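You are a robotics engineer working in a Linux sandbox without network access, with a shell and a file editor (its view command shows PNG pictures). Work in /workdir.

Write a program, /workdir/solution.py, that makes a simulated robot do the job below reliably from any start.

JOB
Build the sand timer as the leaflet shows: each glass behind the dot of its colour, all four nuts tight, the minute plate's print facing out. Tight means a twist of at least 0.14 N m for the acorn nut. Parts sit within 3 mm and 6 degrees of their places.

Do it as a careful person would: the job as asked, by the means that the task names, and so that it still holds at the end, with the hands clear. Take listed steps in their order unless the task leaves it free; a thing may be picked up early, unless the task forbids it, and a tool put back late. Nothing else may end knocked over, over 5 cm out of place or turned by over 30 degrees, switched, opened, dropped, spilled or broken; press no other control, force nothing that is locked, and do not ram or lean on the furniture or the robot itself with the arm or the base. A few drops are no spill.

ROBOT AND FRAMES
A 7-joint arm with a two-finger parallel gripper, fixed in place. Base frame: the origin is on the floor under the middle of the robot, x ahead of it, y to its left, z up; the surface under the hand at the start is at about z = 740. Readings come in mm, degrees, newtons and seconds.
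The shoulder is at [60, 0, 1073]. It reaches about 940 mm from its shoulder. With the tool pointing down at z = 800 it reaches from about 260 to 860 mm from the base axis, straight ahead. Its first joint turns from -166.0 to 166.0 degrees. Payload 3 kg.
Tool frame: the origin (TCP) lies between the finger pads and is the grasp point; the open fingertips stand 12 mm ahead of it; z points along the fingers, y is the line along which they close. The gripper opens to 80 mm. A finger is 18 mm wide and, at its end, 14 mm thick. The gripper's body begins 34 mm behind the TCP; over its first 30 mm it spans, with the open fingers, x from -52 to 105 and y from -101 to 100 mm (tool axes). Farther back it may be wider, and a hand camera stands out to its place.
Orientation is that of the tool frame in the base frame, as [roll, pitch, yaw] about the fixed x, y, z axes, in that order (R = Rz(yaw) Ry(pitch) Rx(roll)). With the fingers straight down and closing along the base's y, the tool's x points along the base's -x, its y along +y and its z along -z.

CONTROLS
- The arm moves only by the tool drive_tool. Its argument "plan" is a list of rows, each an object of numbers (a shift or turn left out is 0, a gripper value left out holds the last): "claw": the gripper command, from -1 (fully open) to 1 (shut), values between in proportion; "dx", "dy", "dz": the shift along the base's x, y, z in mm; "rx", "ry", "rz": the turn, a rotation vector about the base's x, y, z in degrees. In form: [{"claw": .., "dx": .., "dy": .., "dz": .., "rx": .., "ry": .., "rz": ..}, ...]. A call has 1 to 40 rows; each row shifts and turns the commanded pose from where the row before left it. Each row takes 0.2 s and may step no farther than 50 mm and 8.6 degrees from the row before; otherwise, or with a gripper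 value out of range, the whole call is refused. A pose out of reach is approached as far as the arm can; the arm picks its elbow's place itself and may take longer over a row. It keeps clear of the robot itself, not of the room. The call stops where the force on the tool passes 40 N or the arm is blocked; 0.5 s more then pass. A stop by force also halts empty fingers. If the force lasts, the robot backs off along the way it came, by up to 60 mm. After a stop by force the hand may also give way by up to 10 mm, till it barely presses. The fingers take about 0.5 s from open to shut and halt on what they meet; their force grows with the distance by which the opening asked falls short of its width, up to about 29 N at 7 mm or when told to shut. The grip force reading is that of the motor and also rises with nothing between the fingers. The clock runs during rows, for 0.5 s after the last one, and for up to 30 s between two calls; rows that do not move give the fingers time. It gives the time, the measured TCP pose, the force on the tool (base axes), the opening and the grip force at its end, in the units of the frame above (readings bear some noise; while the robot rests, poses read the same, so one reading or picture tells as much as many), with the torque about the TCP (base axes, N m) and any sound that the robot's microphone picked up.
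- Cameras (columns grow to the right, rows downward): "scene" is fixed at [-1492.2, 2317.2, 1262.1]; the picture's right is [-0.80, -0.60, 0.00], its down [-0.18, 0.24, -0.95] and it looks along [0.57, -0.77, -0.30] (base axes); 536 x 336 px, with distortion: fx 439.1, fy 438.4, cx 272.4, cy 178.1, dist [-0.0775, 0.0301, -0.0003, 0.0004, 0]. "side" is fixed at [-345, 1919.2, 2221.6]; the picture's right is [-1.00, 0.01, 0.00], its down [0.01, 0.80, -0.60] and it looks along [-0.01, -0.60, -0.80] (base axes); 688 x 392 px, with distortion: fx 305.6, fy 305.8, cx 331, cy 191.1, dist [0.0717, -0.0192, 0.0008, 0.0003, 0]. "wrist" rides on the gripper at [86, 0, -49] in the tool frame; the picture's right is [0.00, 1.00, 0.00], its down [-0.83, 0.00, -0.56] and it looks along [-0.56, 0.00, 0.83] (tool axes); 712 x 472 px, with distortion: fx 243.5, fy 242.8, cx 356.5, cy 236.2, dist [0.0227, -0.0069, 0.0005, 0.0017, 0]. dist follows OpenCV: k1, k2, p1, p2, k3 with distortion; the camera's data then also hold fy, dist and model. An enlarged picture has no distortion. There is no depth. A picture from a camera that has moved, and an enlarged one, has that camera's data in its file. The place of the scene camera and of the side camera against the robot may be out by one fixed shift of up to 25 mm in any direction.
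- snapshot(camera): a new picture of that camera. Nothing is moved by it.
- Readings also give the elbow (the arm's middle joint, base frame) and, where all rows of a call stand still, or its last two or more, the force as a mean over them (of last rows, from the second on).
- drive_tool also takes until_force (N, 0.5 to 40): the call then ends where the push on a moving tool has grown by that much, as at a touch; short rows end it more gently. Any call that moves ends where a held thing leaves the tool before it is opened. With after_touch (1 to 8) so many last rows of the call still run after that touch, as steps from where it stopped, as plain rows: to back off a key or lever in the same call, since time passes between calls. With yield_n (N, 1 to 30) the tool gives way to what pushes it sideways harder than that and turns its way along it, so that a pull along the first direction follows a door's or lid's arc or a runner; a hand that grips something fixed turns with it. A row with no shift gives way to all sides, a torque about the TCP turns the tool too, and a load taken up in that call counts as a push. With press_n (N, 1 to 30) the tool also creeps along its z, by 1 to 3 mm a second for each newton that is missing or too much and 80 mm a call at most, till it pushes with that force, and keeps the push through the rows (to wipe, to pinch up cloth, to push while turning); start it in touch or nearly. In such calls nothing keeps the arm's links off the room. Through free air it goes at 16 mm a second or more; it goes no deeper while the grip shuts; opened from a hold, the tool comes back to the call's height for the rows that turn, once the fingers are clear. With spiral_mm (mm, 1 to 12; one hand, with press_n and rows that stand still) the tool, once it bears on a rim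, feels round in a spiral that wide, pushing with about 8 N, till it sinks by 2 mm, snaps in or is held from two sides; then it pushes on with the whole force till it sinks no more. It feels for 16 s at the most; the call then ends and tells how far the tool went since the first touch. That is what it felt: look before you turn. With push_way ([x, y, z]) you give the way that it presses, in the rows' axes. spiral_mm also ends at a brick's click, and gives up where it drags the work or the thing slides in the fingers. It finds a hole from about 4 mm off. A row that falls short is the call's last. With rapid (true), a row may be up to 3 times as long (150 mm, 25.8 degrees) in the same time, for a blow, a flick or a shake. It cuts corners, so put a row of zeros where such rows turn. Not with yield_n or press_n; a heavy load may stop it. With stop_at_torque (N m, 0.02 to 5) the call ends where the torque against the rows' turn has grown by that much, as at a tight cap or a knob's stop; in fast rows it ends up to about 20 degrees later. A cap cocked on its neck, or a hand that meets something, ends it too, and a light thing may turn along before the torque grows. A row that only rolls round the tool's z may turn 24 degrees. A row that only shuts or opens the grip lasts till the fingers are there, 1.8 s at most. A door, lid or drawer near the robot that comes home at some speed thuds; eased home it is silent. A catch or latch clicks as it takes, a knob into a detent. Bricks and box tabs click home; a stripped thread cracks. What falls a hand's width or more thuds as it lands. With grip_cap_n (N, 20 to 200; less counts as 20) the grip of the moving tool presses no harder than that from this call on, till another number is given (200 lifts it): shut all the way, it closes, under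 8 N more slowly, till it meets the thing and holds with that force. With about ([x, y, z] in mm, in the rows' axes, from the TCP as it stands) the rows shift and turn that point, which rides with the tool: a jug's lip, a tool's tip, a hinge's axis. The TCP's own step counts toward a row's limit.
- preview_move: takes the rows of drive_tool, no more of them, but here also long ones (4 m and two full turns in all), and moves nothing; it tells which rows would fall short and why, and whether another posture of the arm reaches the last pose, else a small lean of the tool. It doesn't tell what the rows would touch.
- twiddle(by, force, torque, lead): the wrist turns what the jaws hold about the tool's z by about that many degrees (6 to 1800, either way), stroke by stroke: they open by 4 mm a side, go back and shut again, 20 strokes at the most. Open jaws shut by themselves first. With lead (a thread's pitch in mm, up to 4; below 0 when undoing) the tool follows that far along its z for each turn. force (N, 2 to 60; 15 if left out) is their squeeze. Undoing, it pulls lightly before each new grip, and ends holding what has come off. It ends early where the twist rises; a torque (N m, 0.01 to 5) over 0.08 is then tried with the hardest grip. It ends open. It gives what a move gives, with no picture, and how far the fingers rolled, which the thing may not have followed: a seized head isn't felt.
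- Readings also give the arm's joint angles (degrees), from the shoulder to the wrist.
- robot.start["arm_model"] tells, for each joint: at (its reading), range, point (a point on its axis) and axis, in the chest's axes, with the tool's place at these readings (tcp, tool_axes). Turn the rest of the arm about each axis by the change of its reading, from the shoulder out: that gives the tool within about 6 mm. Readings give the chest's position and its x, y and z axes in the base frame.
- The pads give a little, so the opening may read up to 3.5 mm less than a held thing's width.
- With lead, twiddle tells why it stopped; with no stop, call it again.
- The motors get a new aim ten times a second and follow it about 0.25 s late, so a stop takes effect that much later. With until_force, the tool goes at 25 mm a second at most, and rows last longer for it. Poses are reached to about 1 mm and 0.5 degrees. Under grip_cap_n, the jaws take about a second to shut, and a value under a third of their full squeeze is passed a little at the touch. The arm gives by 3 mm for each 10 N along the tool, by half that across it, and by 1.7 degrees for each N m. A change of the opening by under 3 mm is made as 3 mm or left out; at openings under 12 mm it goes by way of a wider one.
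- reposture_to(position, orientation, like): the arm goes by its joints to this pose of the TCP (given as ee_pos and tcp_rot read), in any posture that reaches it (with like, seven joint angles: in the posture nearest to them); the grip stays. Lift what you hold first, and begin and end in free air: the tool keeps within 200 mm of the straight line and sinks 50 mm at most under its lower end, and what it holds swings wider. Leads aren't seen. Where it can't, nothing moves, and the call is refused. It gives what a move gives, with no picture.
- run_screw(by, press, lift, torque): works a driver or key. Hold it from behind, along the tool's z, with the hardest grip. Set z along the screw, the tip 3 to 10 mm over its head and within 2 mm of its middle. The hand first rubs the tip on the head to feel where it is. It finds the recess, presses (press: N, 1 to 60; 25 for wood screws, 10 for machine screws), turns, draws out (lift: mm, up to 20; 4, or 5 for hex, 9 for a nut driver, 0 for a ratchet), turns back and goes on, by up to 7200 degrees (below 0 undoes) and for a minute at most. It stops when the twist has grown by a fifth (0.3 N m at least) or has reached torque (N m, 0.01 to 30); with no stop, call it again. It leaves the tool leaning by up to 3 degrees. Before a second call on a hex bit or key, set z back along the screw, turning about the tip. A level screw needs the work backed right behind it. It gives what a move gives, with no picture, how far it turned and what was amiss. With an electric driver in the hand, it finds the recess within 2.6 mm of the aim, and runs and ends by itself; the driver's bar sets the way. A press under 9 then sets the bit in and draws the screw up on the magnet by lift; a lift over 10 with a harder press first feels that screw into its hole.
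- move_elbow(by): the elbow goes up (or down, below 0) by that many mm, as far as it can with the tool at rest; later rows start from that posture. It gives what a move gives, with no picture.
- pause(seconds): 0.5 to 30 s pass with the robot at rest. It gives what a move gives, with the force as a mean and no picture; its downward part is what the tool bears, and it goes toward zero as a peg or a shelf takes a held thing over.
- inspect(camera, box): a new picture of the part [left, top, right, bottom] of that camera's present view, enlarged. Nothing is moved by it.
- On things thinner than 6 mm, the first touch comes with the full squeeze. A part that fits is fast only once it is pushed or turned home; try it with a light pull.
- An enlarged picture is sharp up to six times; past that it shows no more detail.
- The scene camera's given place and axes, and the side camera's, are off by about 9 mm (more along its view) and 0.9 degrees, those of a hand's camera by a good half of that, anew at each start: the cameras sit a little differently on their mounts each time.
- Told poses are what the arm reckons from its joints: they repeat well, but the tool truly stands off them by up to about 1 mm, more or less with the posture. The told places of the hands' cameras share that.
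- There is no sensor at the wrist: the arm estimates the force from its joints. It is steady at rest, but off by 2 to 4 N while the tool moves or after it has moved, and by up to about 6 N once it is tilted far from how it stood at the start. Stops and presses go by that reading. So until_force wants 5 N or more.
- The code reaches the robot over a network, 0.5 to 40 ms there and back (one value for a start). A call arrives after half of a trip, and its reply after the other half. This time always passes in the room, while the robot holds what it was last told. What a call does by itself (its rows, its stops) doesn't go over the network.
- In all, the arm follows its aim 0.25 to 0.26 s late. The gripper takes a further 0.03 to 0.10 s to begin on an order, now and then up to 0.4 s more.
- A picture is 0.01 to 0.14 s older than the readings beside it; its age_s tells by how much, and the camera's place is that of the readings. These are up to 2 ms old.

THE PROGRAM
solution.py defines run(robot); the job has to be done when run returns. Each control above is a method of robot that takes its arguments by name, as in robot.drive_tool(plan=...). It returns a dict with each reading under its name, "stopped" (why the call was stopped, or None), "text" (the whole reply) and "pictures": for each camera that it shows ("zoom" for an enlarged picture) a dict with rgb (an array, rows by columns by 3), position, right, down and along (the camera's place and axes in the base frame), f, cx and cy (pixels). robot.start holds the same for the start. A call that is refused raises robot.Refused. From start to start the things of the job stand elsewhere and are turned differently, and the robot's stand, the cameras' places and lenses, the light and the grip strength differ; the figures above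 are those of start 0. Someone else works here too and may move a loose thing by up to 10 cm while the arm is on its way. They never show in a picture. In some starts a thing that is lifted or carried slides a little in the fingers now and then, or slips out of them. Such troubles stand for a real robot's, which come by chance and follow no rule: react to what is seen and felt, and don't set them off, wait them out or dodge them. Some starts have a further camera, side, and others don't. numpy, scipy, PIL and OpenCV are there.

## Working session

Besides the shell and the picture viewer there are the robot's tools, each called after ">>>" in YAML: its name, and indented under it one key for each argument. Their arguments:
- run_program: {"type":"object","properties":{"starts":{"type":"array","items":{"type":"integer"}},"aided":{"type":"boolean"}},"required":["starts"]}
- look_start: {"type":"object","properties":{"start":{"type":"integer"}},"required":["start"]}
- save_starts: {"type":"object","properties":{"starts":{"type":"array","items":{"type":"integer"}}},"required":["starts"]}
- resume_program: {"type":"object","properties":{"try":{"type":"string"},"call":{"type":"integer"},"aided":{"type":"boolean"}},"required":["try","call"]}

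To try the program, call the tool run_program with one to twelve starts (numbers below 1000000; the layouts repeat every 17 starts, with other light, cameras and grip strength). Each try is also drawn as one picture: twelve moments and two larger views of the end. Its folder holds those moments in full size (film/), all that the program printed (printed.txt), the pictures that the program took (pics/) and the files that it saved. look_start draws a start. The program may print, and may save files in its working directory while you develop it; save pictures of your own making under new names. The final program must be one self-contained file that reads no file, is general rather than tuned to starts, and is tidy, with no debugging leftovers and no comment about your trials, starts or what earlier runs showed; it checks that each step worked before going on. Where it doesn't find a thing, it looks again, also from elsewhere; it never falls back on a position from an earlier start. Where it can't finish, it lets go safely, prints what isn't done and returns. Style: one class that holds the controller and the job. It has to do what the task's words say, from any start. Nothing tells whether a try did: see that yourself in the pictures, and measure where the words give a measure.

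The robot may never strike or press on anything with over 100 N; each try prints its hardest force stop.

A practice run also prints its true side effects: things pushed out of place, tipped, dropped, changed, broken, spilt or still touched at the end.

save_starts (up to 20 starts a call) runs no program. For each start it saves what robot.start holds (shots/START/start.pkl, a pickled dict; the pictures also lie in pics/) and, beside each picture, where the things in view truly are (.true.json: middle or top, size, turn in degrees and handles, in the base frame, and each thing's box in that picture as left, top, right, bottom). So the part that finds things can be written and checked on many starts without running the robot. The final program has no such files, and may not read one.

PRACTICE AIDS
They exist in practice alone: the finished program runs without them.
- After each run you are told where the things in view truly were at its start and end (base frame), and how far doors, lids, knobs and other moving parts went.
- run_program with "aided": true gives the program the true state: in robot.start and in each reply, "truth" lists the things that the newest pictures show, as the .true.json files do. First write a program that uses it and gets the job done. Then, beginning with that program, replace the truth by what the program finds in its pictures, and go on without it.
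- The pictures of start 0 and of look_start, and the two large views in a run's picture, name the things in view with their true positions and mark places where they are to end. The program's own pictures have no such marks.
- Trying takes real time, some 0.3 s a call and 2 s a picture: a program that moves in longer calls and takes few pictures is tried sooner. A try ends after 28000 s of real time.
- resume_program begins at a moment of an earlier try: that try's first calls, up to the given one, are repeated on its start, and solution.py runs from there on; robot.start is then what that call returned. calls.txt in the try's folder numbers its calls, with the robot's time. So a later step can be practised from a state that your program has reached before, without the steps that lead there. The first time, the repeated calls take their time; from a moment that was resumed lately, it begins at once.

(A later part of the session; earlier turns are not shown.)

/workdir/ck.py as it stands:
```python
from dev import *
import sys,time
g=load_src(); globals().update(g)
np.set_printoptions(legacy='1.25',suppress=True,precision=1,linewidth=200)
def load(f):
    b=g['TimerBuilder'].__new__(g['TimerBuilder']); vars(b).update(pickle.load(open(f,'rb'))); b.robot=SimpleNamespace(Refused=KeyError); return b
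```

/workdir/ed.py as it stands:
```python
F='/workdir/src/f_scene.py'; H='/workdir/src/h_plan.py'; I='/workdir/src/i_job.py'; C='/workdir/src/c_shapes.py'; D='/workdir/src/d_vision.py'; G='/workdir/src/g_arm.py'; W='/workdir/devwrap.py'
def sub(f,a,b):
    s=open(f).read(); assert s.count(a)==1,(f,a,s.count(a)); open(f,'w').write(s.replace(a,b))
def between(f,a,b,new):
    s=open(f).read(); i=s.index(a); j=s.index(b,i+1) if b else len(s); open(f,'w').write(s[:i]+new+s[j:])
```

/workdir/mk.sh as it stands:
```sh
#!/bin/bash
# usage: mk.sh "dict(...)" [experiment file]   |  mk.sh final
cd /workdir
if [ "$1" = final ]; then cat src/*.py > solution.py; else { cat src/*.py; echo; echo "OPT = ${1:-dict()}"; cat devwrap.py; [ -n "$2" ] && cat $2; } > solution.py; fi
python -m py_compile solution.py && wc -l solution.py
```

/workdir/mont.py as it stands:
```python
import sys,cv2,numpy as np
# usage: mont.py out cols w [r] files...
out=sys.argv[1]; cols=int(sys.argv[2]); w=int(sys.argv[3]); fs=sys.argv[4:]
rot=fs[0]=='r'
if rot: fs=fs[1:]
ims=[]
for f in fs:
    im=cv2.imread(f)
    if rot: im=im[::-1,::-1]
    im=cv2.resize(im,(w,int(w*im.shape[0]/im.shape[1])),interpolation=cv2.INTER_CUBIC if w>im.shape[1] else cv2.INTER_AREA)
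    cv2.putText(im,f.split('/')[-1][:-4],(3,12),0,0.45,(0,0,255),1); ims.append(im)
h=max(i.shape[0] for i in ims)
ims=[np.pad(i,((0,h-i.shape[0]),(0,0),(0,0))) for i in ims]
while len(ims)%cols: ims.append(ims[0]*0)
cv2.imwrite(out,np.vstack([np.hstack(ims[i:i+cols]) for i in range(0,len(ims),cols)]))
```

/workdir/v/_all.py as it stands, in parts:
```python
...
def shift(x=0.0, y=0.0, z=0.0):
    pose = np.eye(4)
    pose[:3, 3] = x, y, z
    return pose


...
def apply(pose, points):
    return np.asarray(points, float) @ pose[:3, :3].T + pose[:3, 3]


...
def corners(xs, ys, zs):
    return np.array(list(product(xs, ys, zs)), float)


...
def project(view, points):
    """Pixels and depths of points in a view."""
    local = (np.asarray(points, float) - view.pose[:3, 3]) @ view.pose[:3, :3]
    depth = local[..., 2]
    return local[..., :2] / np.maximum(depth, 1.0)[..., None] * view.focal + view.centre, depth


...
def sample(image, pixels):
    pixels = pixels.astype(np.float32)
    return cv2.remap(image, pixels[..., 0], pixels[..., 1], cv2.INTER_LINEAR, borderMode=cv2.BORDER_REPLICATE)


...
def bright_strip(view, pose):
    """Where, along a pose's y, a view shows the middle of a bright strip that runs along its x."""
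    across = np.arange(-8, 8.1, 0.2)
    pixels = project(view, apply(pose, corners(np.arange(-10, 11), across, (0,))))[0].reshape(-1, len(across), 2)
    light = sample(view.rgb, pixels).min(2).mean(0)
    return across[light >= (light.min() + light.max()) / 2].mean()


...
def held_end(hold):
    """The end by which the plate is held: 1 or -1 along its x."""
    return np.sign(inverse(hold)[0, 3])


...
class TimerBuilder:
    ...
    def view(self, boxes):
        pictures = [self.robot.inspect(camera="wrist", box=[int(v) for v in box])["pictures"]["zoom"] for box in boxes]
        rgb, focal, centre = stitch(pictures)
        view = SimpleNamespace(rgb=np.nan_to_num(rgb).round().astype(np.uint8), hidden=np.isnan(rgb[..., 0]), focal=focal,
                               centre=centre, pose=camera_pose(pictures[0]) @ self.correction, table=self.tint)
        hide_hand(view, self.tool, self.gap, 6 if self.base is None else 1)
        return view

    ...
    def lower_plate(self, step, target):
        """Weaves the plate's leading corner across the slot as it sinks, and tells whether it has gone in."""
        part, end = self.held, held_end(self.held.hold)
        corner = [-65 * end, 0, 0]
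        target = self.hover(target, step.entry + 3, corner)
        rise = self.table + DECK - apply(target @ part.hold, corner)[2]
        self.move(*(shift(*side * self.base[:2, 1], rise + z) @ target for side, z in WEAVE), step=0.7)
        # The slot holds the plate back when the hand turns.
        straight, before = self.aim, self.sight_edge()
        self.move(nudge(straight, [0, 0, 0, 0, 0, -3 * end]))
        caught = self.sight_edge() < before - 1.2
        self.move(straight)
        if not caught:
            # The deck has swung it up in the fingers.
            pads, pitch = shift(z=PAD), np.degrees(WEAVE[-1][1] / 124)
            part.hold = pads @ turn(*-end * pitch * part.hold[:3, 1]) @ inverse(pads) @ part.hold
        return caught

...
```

>>> run_program:
  starts: [157,162,163,164,137,139]
  aided: true

```text
start 157: the program ran to its end; ended at 296 s after 185 calls; force stops 0; side effects: none; picture: runs/031_start157/film.png
truly, at the start (base frame, mm): timer base middle [596.0, 95.0, 808.0], turned -90.0 degrees; cork seat middle [580.0, 275.0, 750.0], turned -3.0 degrees; blue sand glass middle [725.0, 271.0, 793.0], turned 99.0 degrees; steel cap middle [689.0, 461.0, 753.0], turned -18.0 degrees; cork seat middle [598.0, 514.0, 750.0], turned -179.0 degrees; yellow sand glass middle [735.0, 201.0, 793.0], turned 99.0 degrees; steel cap middle [610.0, 330.0, 753.0], turned -23.0 degrees; cork seat middle [471.0, 112.0, 750.0], turned -6.0 degrees; red sand glass middle [830.0, 437.0, 787.0], turned -12.0 degrees; steel cap middle [402.0, 216.0, 753.0], turned 45.0 degrees; spindle middle [758.0, -162.0, 796.0], turned 80.0 degrees; spindle middle [748.0, -221.0, 796.0], turned 80.0 degrees; spindle middle [738.0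, -280.0, 796.0], turned 80.0 degrees; spindle middle [728.0, -339.0, 796.0], turned 80.0 degrees; timer top middle [639.0, -255.0, 764.0], turned 96.0 degrees; minute plate middle [742.0, 38.0, 761.0], turned -67.0 degrees
truly, at the end (base frame, mm): timer base middle [596.0, 95.0, 808.0], turned -90.0 degrees; cork seat middle [580.0, 275.0, 750.0], turned -3.0 degrees; blue sand glass middle [725.0, 271.0, 793.0], turned 99.0 degrees; steel cap middle [689.0, 461.0, 753.0], turned -18.0 degrees; cork seat middle [598.0, 514.0, 750.0], turned -179.0 degrees; yellow sand glass middle [735.0, 201.0, 793.0], turned 99.0 degrees; steel cap middle [610.0, 330.0, 753.0], turned -23.0 degrees; cork seat middle [471.0, 112.0, 750.0], turned -6.0 degrees; red sand glass middle [830.0, 437.0, 787.0], turned -12.0 degrees; steel cap middle [402.0, 216.0, 753.0], turned 45.0 degrees; spindle middle [758.0, -162.0, 796.0], turned 80.0 degrees; spindle middle [748.0, -221.0, 796.0], turned 80.0 degrees; spindle middle [738.0, -280.0, 796.0], turned 80.0 degrees; spindle middle [728.0, -339.0, 796.0], turned 80.0 degrees; timer top middle [639.0, -255.0, 764.0], turned 96.0 degrees; minute plate middle [551.0, 96.0, 770.0], turned -90.0 degrees
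T -1.2 foot 754.0 True 0.10 -2.40 | T 1.2 foot 754.0 True -0.20 -2.10 | T -2.2 foot 754.0 True 1.00 -2.90 | T 2.2 foot 762.0 False -0.20 -0.80 | T 0.0 foot 754.0 True -0.10 -2.50 | T 6.5 foot 762.0 False -0.10 -0.80 | T 0 foot 754.0 True -0.20 -2.00 | The sand timer is built.
done 19/19 sim 296 real 626 cpu 38

start 162: the program ran to its end; ended at 332 s after 202 calls; force stops 0; side effects: none; picture: runs/031_start162/film.png
truly, at the start (base frame, mm): timer base middle [656.0, -17.0, 808.0], turned -95.0 degrees; cork seat middle [603.0, 155.0, 750.0], turned -39.0 degrees; blue sand glass middle [731.0, 256.0, 793.0], turned 125.0 degrees; steel cap middle [440.0, 118.0, 753.0], turned 158.0 degrees; cork seat middle [518.0, 230.0, 750.0], turned -119.0 degrees; yellow sand glass middle [771.0, 198.0, 793.0], turned 125.0 degrees; steel cap middle [504.0, 129.0, 753.0], turned 45.0 degrees; cork seat middle [523.0, -18.0, 750.0], turned -31.0 degrees; red sand glass middle [691.0, 314.0, 793.0], turned 125.0 degrees; steel cap middle [479.0, 282.0, 753.0], turned -9.0 degrees; spindle middle [751.0, -224.0, 796.0], turned 95.0 degrees; spindle middle [756.0, -283.0, 796.0], turned 95.0 degrees; spindle middle [761.0, -343.0, 796.0], turned 95.0 degrees; spindle middle [766.0, -403.0, 796.0], turned 95.0 degrees; timer top middle [681.0, -320.0, 764.0], turned -85.0 degrees; minute plate middle [764.0, -69.0, 761.0], turned -96.0 degrees
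truly, at the end (base frame, mm): timer base middle [656.0, -17.0, 808.0], turned -95.0 degrees; cork seat middle [603.0, 155.0, 750.0], turned -39.0 degrees; blue sand glass middle [731.0, 256.0, 793.0], turned 125.0 degrees; steel cap middle [440.0, 118.0, 753.0], turned 158.0 degrees; cork seat middle [518.0, 230.0, 750.0], turned -119.0 degrees; yellow sand glass middle [771.0, 198.0, 793.0], turned 125.0 degrees; steel cap middle [504.0, 129.0, 753.0], turned 45.0 degrees; cork seat middle [523.0, -18.0, 750.0], turned -31.0 degrees; red sand glass middle [691.0, 314.0, 793.0], turned 125.0 degrees; steel cap middle [479.0, 282.0, 753.0], turned -9.0 degrees; spindle middle [355.0, 286.0, 788.0], turned 134.0 degrees; spindle middle [756.0, -283.0, 796.0], turned 95.0 degrees; spindle middle [761.0, -343.0, 796.0], turned 95.0 degrees; spindle middle [766.0, -403.0, 796.0], turned 95.0 degrees; timer top middle [681.0, -320.0, 764.0], turned -85.0 degrees; minute plate middle [611.0, -13.0, 770.0], turned -95.0 degrees
T 2.2 foot 754.0 True -0.90 -1.90 | T -1.2 foot 754.0 True 1.00 -2.70 | T 1.2 foot 754.0 True -0.90 -1.80 | T 0.0 foot 754.0 True 0.20 -1.90 | T -2.2 foot 754.0 True 0.80 -2.70 | T 6.5 foot 762.0 False 0.40 -0.40 | T 0 foot 754.0 True -0.50 -1.80 | The sand timer is built.
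done 19/19 sim 332 real 742 cpu 117

start 163: the program ran to its end; ended at 345 s after 269 calls; force stops 0; side effects: none; picture: runs/031_start163/film.png
truly, at the start (base frame, mm): timer base middle [648.0, -29.0, 808.0], turned -86.0 degrees; cork seat middle [742.0, 196.0, 750.0], turned -117.0 degrees; blue sand glass middle [670.0, 300.0, 793.0], turned 91.0 degrees; steel cap middle [679.0, 135.0, 753.0], turned -62.0 degrees; cork seat middle [452.0, 240.0, 750.0], turned -81.0 degrees; yellow sand glass middle [671.0, 230.0, 793.0], turned 91.0 degrees; steel cap middle [579.0, 274.0, 753.0], turned 143.0 degrees; cork seat middle [545.0, 403.0, 750.0], turned -3.0 degrees; red sand glass middle [810.0, 334.0, 787.0], turned -115.0 degrees; steel cap middle [511.0, -50.0, 753.0], turned 22.0 degrees; spindle middle [774.0, -232.0, 796.0], turned 81.0 degrees; spindle middle [764.0, -291.0, 796.0], turned 81.0 degrees; spindle middle [755.0, -350.0, 796.0], turned 81.0 degrees; spindle middle [745.0, -409.0, 796.0], turned 81.0 degrees; timer top middle [465.0, -372.0, 746.0], turned -77.0 degrees; minute plate middle [757.0, 43.0, 761.0], turned -85.0 degrees
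truly, at the end (base frame, mm): timer base middle [647.0, -29.0, 808.0], turned -86.0 degrees; cork seat middle [742.0, 196.0, 750.0], turned -117.0 degrees; blue sand glass middle [670.0, 300.0, 793.0], turned 91.0 degrees; steel cap middle [679.0, 135.0, 753.0], turned -62.0 degrees; cork seat middle [452.0, 240.0, 750.0], turned -81.0 degrees; yellow sand glass middle [671.0, 230.0, 793.0], turned 91.0 degrees; steel cap middle [579.0, 274.0, 753.0], turned 143.0 degrees; cork seat middle [545.0, 403.0, 750.0], turned -3.0 degrees; red sand glass middle [810.0, 334.0, 787.0], turned -115.0 degrees; steel cap middle [511.0, -50.0, 753.0], turned 22.0 degrees; spindle middle [774.0, -232.0, 796.0], turned 81.0 degrees; spindle middle [764.0, -291.0, 796.0], turned 81.0 degrees; spindle middle [755.0, -350.0, 796.0], turned 81.0 degrees; spindle middle [745.0, -409.0, 796.0], turned 81.0 degrees; timer top middle [465.0, -372.0, 746.0], turned -77.0 degrees; minute plate middle [721.0, 40.0, 741.0], turned -87.0 degrees
T -1.2 foot 754.0 True 0.50 -1.31 | T 0.0 foot 754.0 False -0.20 -0.60 | T -2.2 foot 754.0 False 3.54 -0.84 | T 2.2 foot 762.0 False 3.31 -0.06 | Trouble: the plate can no longer go in this way
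Trouble: no plate was found
Trouble: no plate was found
done 18/19 sim 345 real 806 cpu 115

start 164: the program ran to its end; ended at 297 s after 182 calls; force stops 0; side effects: none; picture: runs/031_start164/film.png
truly, at the start (base frame, mm): timer base middle [429.0, 37.0, 808.0], turned -11.0 degrees; cork seat middle [589.0, 368.0, 750.0], turned 78.0 degrees; blue sand glass middle [700.0, 301.0, 793.0], turned 86.0 degrees; steel cap middle [458.0, 146.0, 753.0], turned 5.0 degrees; cork seat middle [715.0, 74.0, 750.0], turned 75.0 degrees; yellow sand glass middle [694.0, 231.0, 793.0], turned 86.0 degrees; steel cap middle [396.0, 148.0, 753.0], turned 68.0 degrees; cork seat middle [595.0, 120.0, 750.0], turned 92.0 degrees; red sand glass middle [705.0, 371.0, 793.0], turned 86.0 degrees; spindle middle [780.0, -150.0, 796.0], turned 86.0 degrees; spindle middle [776.0, -210.0, 796.0], turned 86.0 degrees; spindle middle [772.0, -270.0, 796.0], turned 86.0 degrees; spindle middle [768.0, -330.0, 796.0], turned 86.0 degrees; timer top middle [697.0, -235.0, 764.0], turned -94.0 degrees; minute plate middle [785.0, 101.0, 761.0], turned -89.0 degrees; acorn nut middle [597.0, -3.0, 750.0], turned 49.0 degrees
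truly, at the end (base frame, mm): timer base middle [429.0, 37.0, 808.0], turned -11.0 degrees; cork seat middle [589.0, 368.0, 750.0], turned 78.0 degrees; blue sand glass middle [700.0, 301.0, 793.0], turned 86.0 degrees; steel cap middle [458.0, 146.0, 753.0], turned 5.0 degrees; cork seat middle [715.0, 74.0, 750.0], turned 75.0 degrees; yellow sand glass middle [694.0, 231.0, 793.0], turned 86.0 degrees; steel cap middle [396.0, 148.0, 753.0], turned 68.0 degrees; cork seat middle [595.0, 120.0, 750.0], turned 92.0 degrees; red sand glass middle [705.0, 371.0, 793.0], turned 86.0 degrees; steel cap middle [878.0, 344.0, 753.0], turned 23.0 degrees; spindle middle [780.0, -150.0, 796.0], turned 86.0 degrees; spindle middle [776.0, -210.0, 796.0], turned 86.0 degrees; spindle middle [772.0, -270.0, 796.0], turned 86.0 degrees; spindle middle [768.0, -330.0, 796.0], turned 86.0 degrees; timer top middle [697.0, -235.0, 764.0], turned -94.0 degrees; minute plate middle [421.0, -7.0, 770.0], turned -11.0 degrees
T 0.0 foot 762.0 False -0.10 0.00 | T 1.2 foot 754.0 True -0.70 -2.70 | T -2.2 foot 754.0 True 1.30 -3.40 | T 2.2 foot 754.0 True -0.80 -2.50 | T -1.2 foot 754.0 True 0.40 -2.90 | T -6.5 foot 762.0 False 0.60 -0.80 | T 0 foot 754.0 True -0.70 -2.70 | The sand timer is built.
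done 19/19 sim 297 real 670 cpu 32

start 137: the program ran to its end; ended at 310 s after 198 calls; force stops 0; side effects: none; picture: runs/031_start137/film.png
truly, at the start (base frame, mm): timer base middle [646.0, 38.0, 808.0], turned -99.0 degrees; cork seat middle [446.0, 65.0, 750.0], turned -165.0 degrees; blue sand glass middle [686.0, 285.0, 793.0], turned 75.0 degrees; steel cap middle [534.0, 192.0, 753.0], turned -13.0 degrees; cork seat middle [458.0, 446.0, 750.0], turned 51.0 degrees; yellow sand glass middle [668.0, 217.0, 793.0], turned 75.0 degrees; steel cap middle [698.0, 462.0, 753.0], turned -86.0 degrees; cork seat middle [500.0, 258.0, 750.0], turned -62.0 degrees; red sand glass middle [705.0, 353.0, 793.0], turned 75.0 degrees; steel cap middle [826.0, 343.0, 753.0], turned -173.0 degrees; spindle middle [747.0, -236.0, 796.0], turned 87.0 degrees; spindle middle [744.0, -296.0, 796.0], turned 87.0 degrees; spindle middle [740.0, -356.0, 796.0], turned 87.0 degrees; spindle middle [737.0, -416.0, 796.0], turned 87.0 degrees; timer top middle [650.0, -353.0, 764.0], turned 90.0 degrees; minute plate middle [763.0, 72.0, 761.0], turned -86.0 degrees
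truly, at the end (base frame, mm): timer base middle [646.0, 38.0, 808.0], turned -99.0 degrees; cork seat middle [446.0, 65.0, 750.0], turned -165.0 degrees; blue sand glass middle [686.0, 285.0, 793.0], turned 75.0 degrees; steel cap middle [534.0, 192.0, 753.0], turned -13.0 degrees; cork seat middle [458.0, 446.0, 750.0], turned 51.0 degrees; yellow sand glass middle [668.0, 217.0, 793.0], turned 75.0 degrees; steel cap middle [698.0, 462.0, 753.0], turned -86.0 degrees; cork seat middle [500.0, 258.0, 750.0], turned -62.0 degrees; red sand glass middle [705.0, 353.0, 793.0], turned 75.0 degrees; steel cap middle [826.0, 343.0, 753.0], turned -173.0 degrees; spindle middle [747.0, -236.0, 796.0], turned 87.0 degrees; spindle middle [744.0, -296.0, 796.0], turned 87.0 degrees; spindle middle [740.0, -356.0, 796.0], turned 87.0 degrees; spindle middle [737.0, -416.0, 796.0], turned 87.0 degrees; timer top middle [650.0, -353.0, 764.0], turned 90.0 degrees; minute plate middle [602.0, 45.0, 770.0], turned -99.0 degrees
T -2.2 foot 754.0 True 0.80 -3.00 | T 0.0 foot 754.0 True 0.00 -2.30 | T 1.2 foot 754.0 True -1.10 -2.70 | T 2.2 foot 754.0 True -1.20 -2.50 | T -1.2 foot 754.0 True 0.10 -2.90 | T -6.5 foot 762.0 False 0.20 -0.70 | T 0 foot 754.0 True -0.50 -2.10 | The sand timer is built.
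done 19/19 sim 310 real 699 cpu 35

start 139: the program ran to its end; ended at 298 s after 185 calls; force stops 0; side effects: none; picture: runs/031_start139/film.png
truly, at the start (base frame, mm): timer base middle [519.0, 35.0, 808.0], turned -15.0 degrees; cork seat middle [634.0, 387.0, 750.0], turned 111.0 degrees; blue sand glass middle [752.0, 327.0, 793.0], turned 88.0 degrees; steel cap middle [567.0, 282.0, 753.0], turned 61.0 degrees; cork seat middle [442.0, 184.0, 750.0], turned 61.0 degrees; yellow sand glass middle [750.0, 257.0, 793.0], turned 88.0 degrees; steel cap middle [507.0, 404.0, 753.0], turned 117.0 degrees; cork seat middle [512.0, 263.0, 750.0], turned 122.0 degrees; red sand glass middle [754.0, 397.0, 793.0], turned 88.0 degrees; steel cap middle [628.0, 194.0, 753.0], turned -142.0 degrees; spindle middle [791.0, -101.0, 796.0], turned 90.0 degrees; spindle middle [791.0, -161.0, 796.0], turned 90.0 degrees; spindle middle [790.0, -221.0, 796.0], turned 90.0 degrees; spindle middle [790.0, -281.0, 796.0], turned 90.0 degrees; timer top middle [713.0, -191.0, 764.0], turned -90.0 degrees; minute plate middle [759.0, 82.0, 761.0], turned -103.0 degrees
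truly, at the end (base frame, mm): timer base middle [519.0, 35.0, 808.0], turned -15.0 degrees; cork seat middle [634.0, 387.0, 750.0], turned 111.0 degrees; blue sand glass middle [752.0, 327.0, 793.0], turned 88.0 degrees; steel cap middle [567.0, 282.0, 753.0], turned 61.0 degrees; cork seat middle [442.0, 184.0, 750.0], turned 61.0 degrees; yellow sand glass middle [750.0, 257.0, 793.0], turned 88.0 degrees; steel cap middle [507.0, 404.0, 753.0], turned 117.0 degrees; cork seat middle [512.0, 263.0, 750.0], turned 122.0 degrees; red sand glass middle [754.0, 397.0, 793.0], turned 88.0 degrees; steel cap middle [628.0, 194.0, 753.0], turned -142.0 degrees; spindle middle [791.0, -101.0, 796.0], turned 90.0 degrees; spindle middle [791.0, -161.0, 796.0], turned 90.0 degrees; spindle middle [790.0, -221.0, 796.0], turned 90.0 degrees; spindle middle [790.0, -281.0, 796.0], turned 90.0 degrees; timer top middle [713.0, -191.0, 764.0], turned -90.0 degrees; minute plate middle [506.0, -9.0, 770.0], turned -15.0 degrees
T -2.2 foot 755.0 True 1.30 -2.70 | T 1.2 foot 754.0 True -0.30 -2.40 | T -1.2 foot 754.0 True 1.00 -3.10 | T 2.2 foot 754.0 True -0.70 -2.20 | T 0.0 foot 754.0 True -0.30 -2.30 | T 6.5 foot 762.0 False 0.30 -0.80 | T 0 foot 754.0 True -0.70 -2.30 | The sand timer is built.
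done 19/19 sim 298 real 694 cpu 37
```

```bash
cd /workdir; sed -n '/TAKE plate/,$p' runs/031_start164/log.txt | cut -c1-210 | head -24; sed -n '/TROUBLE/,$p' runs/031_start163/log.txt | cut -c1-210 | head -12; python mont.py /tmp/m.jpg 4 400 runs/031_start163/o*_edge.jpg runs/031_start164/o00[0-9][0-9]_edge.jpg; cat > t35.py <<'EOF'
from ck import *
import glob
def strip2(view,pose):
    across = np.arange(-8, 8.1, 0.2)
    pixels = project(view, apply(pose, corners(np.arange(-10, 11), across, (0,))))[0].reshape(-1, len(across), 2)
    light = sample(view.rgb, pixels).min(2).mean(0)
    return across[np.convolve(light, np.ones(15), 'same').argmax()]
for d in sorted(glob.glob('runs/031_*')):
    out=[]
    for f in sorted(glob.glob(d+'/o*_edge.jpg')):
        k=pickle.load(open(d+'/v%s.pkl'%f[-13:-9],'rb')); h=k['held'].hold
        pose=k['tool']@h@shift(-20*held_end(h),0,32); out.append(strip2(k['view'],pose))
    print(d,np.array(out)[::2],np.diff(out)[::2])
EOF
python t35.py
```

```text
  59   44.1 TAKE plate ivory [783.6 101.6 761. ] upright tilt [34. 13.] merit -21
  62   67.9   sight plate match 0.92 d [ 0.8 -0.3  0.   0.   0.  -0.1] TRUE-est [ 0.6 -0.2  0. ] yaw -89.0 tilt 0
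  64   69.6   sight plate match 0.94 d [ 0.1 -0.3  0.   0.   0.   0. ] TRUE-est [0.6 0.  0. ] yaw -89.0 tilt 0
  66   72.3   feel False short by [ 0.1  0.2 -0.4] [ 0.2 -0.   0.1] F [-0.7, 0.3, 1.6]
  67   73.2   grip 0 -> 2.3 20.1
  68   74.3 -- cpu 1.7
  68   74.3 INSTALL plate at [ 50.8 -57.   20.5] tilt [28.5  0. ] merit -12
  68   74.3   path [50, 50, 50, 50, 50, 50, 170, 170, 170, 170, 170, 175, 175] cpu 0.2
  70   79.2   carried in 4.9 joints off [ 5.6 -0.  -5.8  0.   0.8 -0.1 -0.9] err [-0.3  0.1 -0.4 -0.1  0.2 -0.2]
  71   79.2   base score 0.96 d [0.1 0.1 0.1 0. ] TRUE-est [ 0.  -0.2 -0.6] yaw -11.0 tilt 0
  72   79.2   held plate match 0.09 -> 1.00 d [-0.  -1.1 -0.   0.2  0.  -0.4] free 1.00 [ 0.  -0.  -0.1] TRUE-est [-0.8  0.5  1.6] yaw -10.0 tilt 7
  74   81.4   base score 0.95 d [ 0.1 -0.2  0.4 -0.1] TRUE-est [-0.1  0.  -1. ] yaw -11.0 tilt 0
  75   81.4   held plate match 0.91 -> 0.97 d [-0.   0.2 -0.   0.   0.  -0.1] free 0.97 [-0.  0. -0.] TRUE-est [-0.8  0.1  1.4] yaw -11.0 tilt 6
  76   83.2   pre-err [-0.1  0.7 -0.5 -0.1 -0.2 -0.2] F [1.6, -0.5, -0.2]
  80  102.6   pre-err [-0.4 -0.5 -0.5 -0.2 -0.1  0.3] F [1.7, -0.6, 2.4]
  81  102.6   edge -0.10 [[762.0, 802.0]]
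  83  103.6   edge -0.10 [[762.0, 802.0]]
  87  106.9   base score 0.95 d [-0.1  0.1  0.   0. ] TRUE-est [-0.  -0.1 -1. ] yaw -11.0 tilt 0
  88  106.9   held plate match 0.85 -> 0.99 d [ 0.   0.4  0.   0.   0.  -0.1] free 1.00 [ 0.   0.  -0.1] TRUE-est [ 0.  -0.1  0.1] yaw -11.0 tilt 7
  89  108.6   pre-err [ 0.1  0.2 -0.7 -0.1  0.1  0.2] F [0.3, -0.7, 0.4]
  93  128.0   pre-err [-0.2 -0.5 -0.7 -0.   0.1  0.1] F [0.4, -1.4, 0.8]
  94  128.0   edge -0.70 [[754.0, 802.0]]
  96  129.0   edge -3.40 [[754.0, 803.0]]
 100  132.3   base score 0.96 d [-0.2 -0.3  0.1  0. ] TRUE-est [ 0.1  0.2 -1.1] yaw -11.0 tilt 0
 127  185.6 TROUBLE the plate can no longer go in this way
 127  185.6 -- cpu 3.9
 127  185.6 SET DOWN plate
 128  185.6   held plate match 0.87 -> 1.00 d [ 0.  -0.3  0.   0.  -0.  -0. ] free 1.00 [ 0.  -0.  -0.2] TRUE-est [-0.2  2.3 -0.2] yaw -86.0 tilt 3
 128  185.6   path [170, 170, 170, 170, 170, 170, 65, 50, 29] cpu 0.2
 130  189.9   carried in 4.3 joints off [-2.   0.1  2.3 -0.3 -2.   0.7  1. ] err [-0.2  0.3  0.9 -0.1 -0.   0. ]
 131  191.4   feel False short by [-1.5  0.2 -1.9] [-0.1 -0.   0.1] F [-1.2, 2.3, 4.7]
 132  192.7    drive_tool pos [750.7, 101.8, 786.6] F [0.4, 2.8, 1.9] gap 2.1 stopped in row 4: the force on the tool changed by as much as was aske []
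 132  192.7   feel True short by [ -1.6  -0.3 -10.8] [-0.1  0.3  0. ] F [0.4, 2.8, 1.9]
 133  193.6   grip 13 -> 12.9 0.1
 134  194.7   at [757.8  40.  767. ] True
 134  194.7 -- cpu 0.5
runs/031_start137 [ 0.8  0.  -1.  -1.2  0.   0.2 -0.4] [-3.  -2.2 -2.8 -2.6 -2.8 -0.6 -2.4]
runs/031_start139 [ 1.2 -0.4  0.8 -0.6 -0.2  0.2 -0.8] [-2.6 -2.2 -3.  -2.2 -2.4 -0.8 -2.2]
runs/031_start157 [ 0.2 -0.2  1.  -0.4 -0.2 -0.2 -0.2] [-2.6 -2.2 -3.  -0.6 -2.4 -0.6 -2. ]
runs/031_start162 [-0.6  1.  -0.6  0.4  1.   0.6 -0.2] [-2.2 -2.6 -2.2 -2.  -2.8 -0.6 -2. ]
runs/031_start163 [ 0.6 -0.2  0.6  0. ] [-2.4 -2.6 -2.2 -0.2]
runs/031_start164 [ 0.  -0.6  1.2 -0.8  0.4  0.6 -0.8] [ 0.  -2.8 -3.2 -2.6 -2.8 -0.6 -2.6]
```

View /tmp/m.jpg

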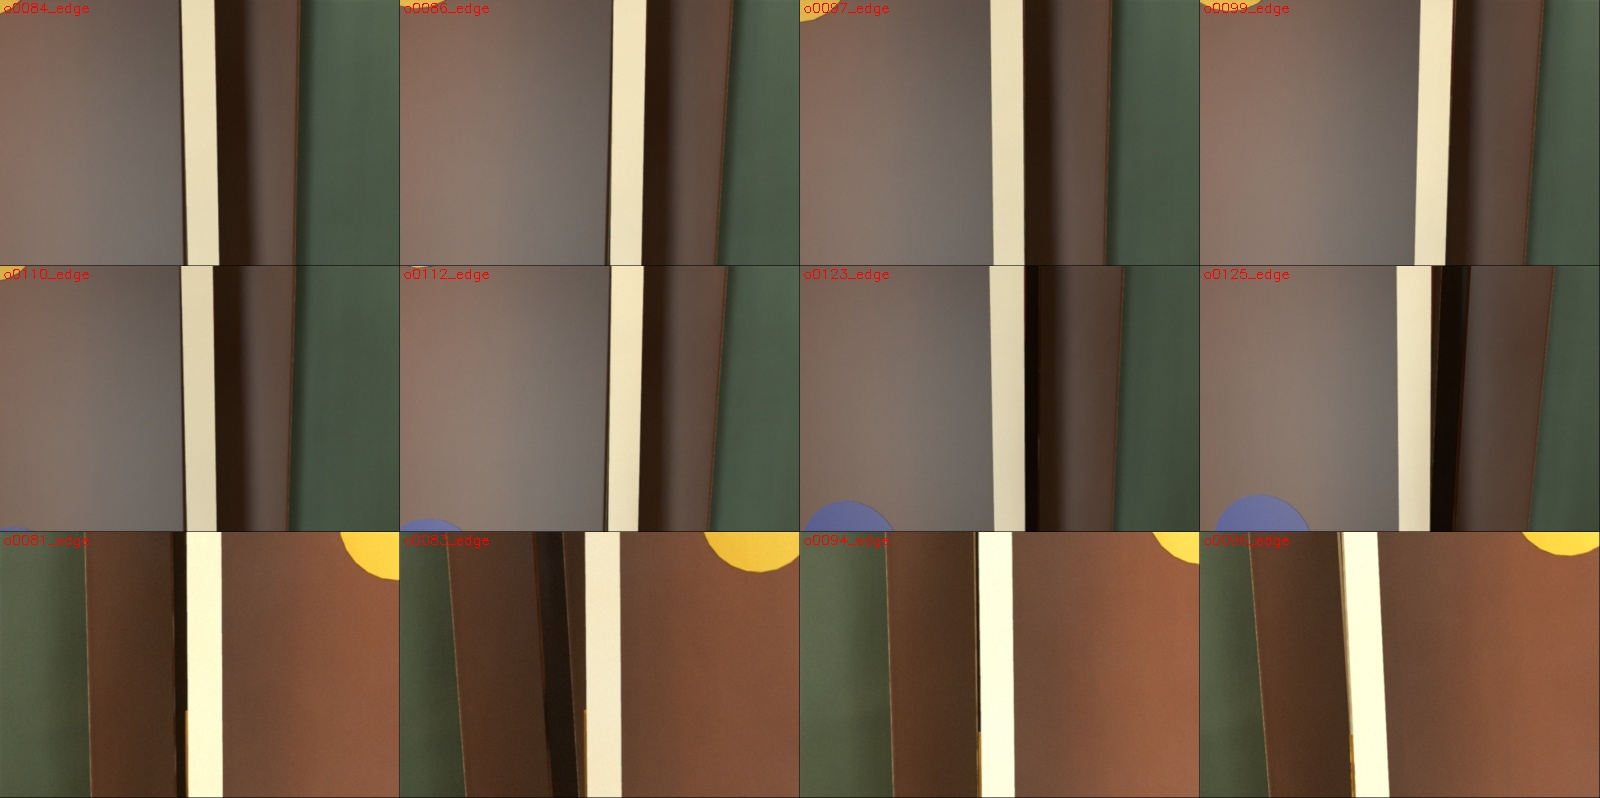

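```bash
cd /workdir; python - <<'EOF'
from ed import *
sub(F,'''    return across[light >= (light.min() + light.max()) / 2].mean()''','''    return across[np.convolve(light, np.ones(15), "same").argmax()]''')
sub(F,'the middle of a bright strip that runs along its x.','the middle of a bright strip, 3 mm wide, that runs along its x.')
sub(I,'before - 1.2','before - 1.3')
EOF
./mk.sh "dict(save=True)"
```

```text
2058 solution.py
```

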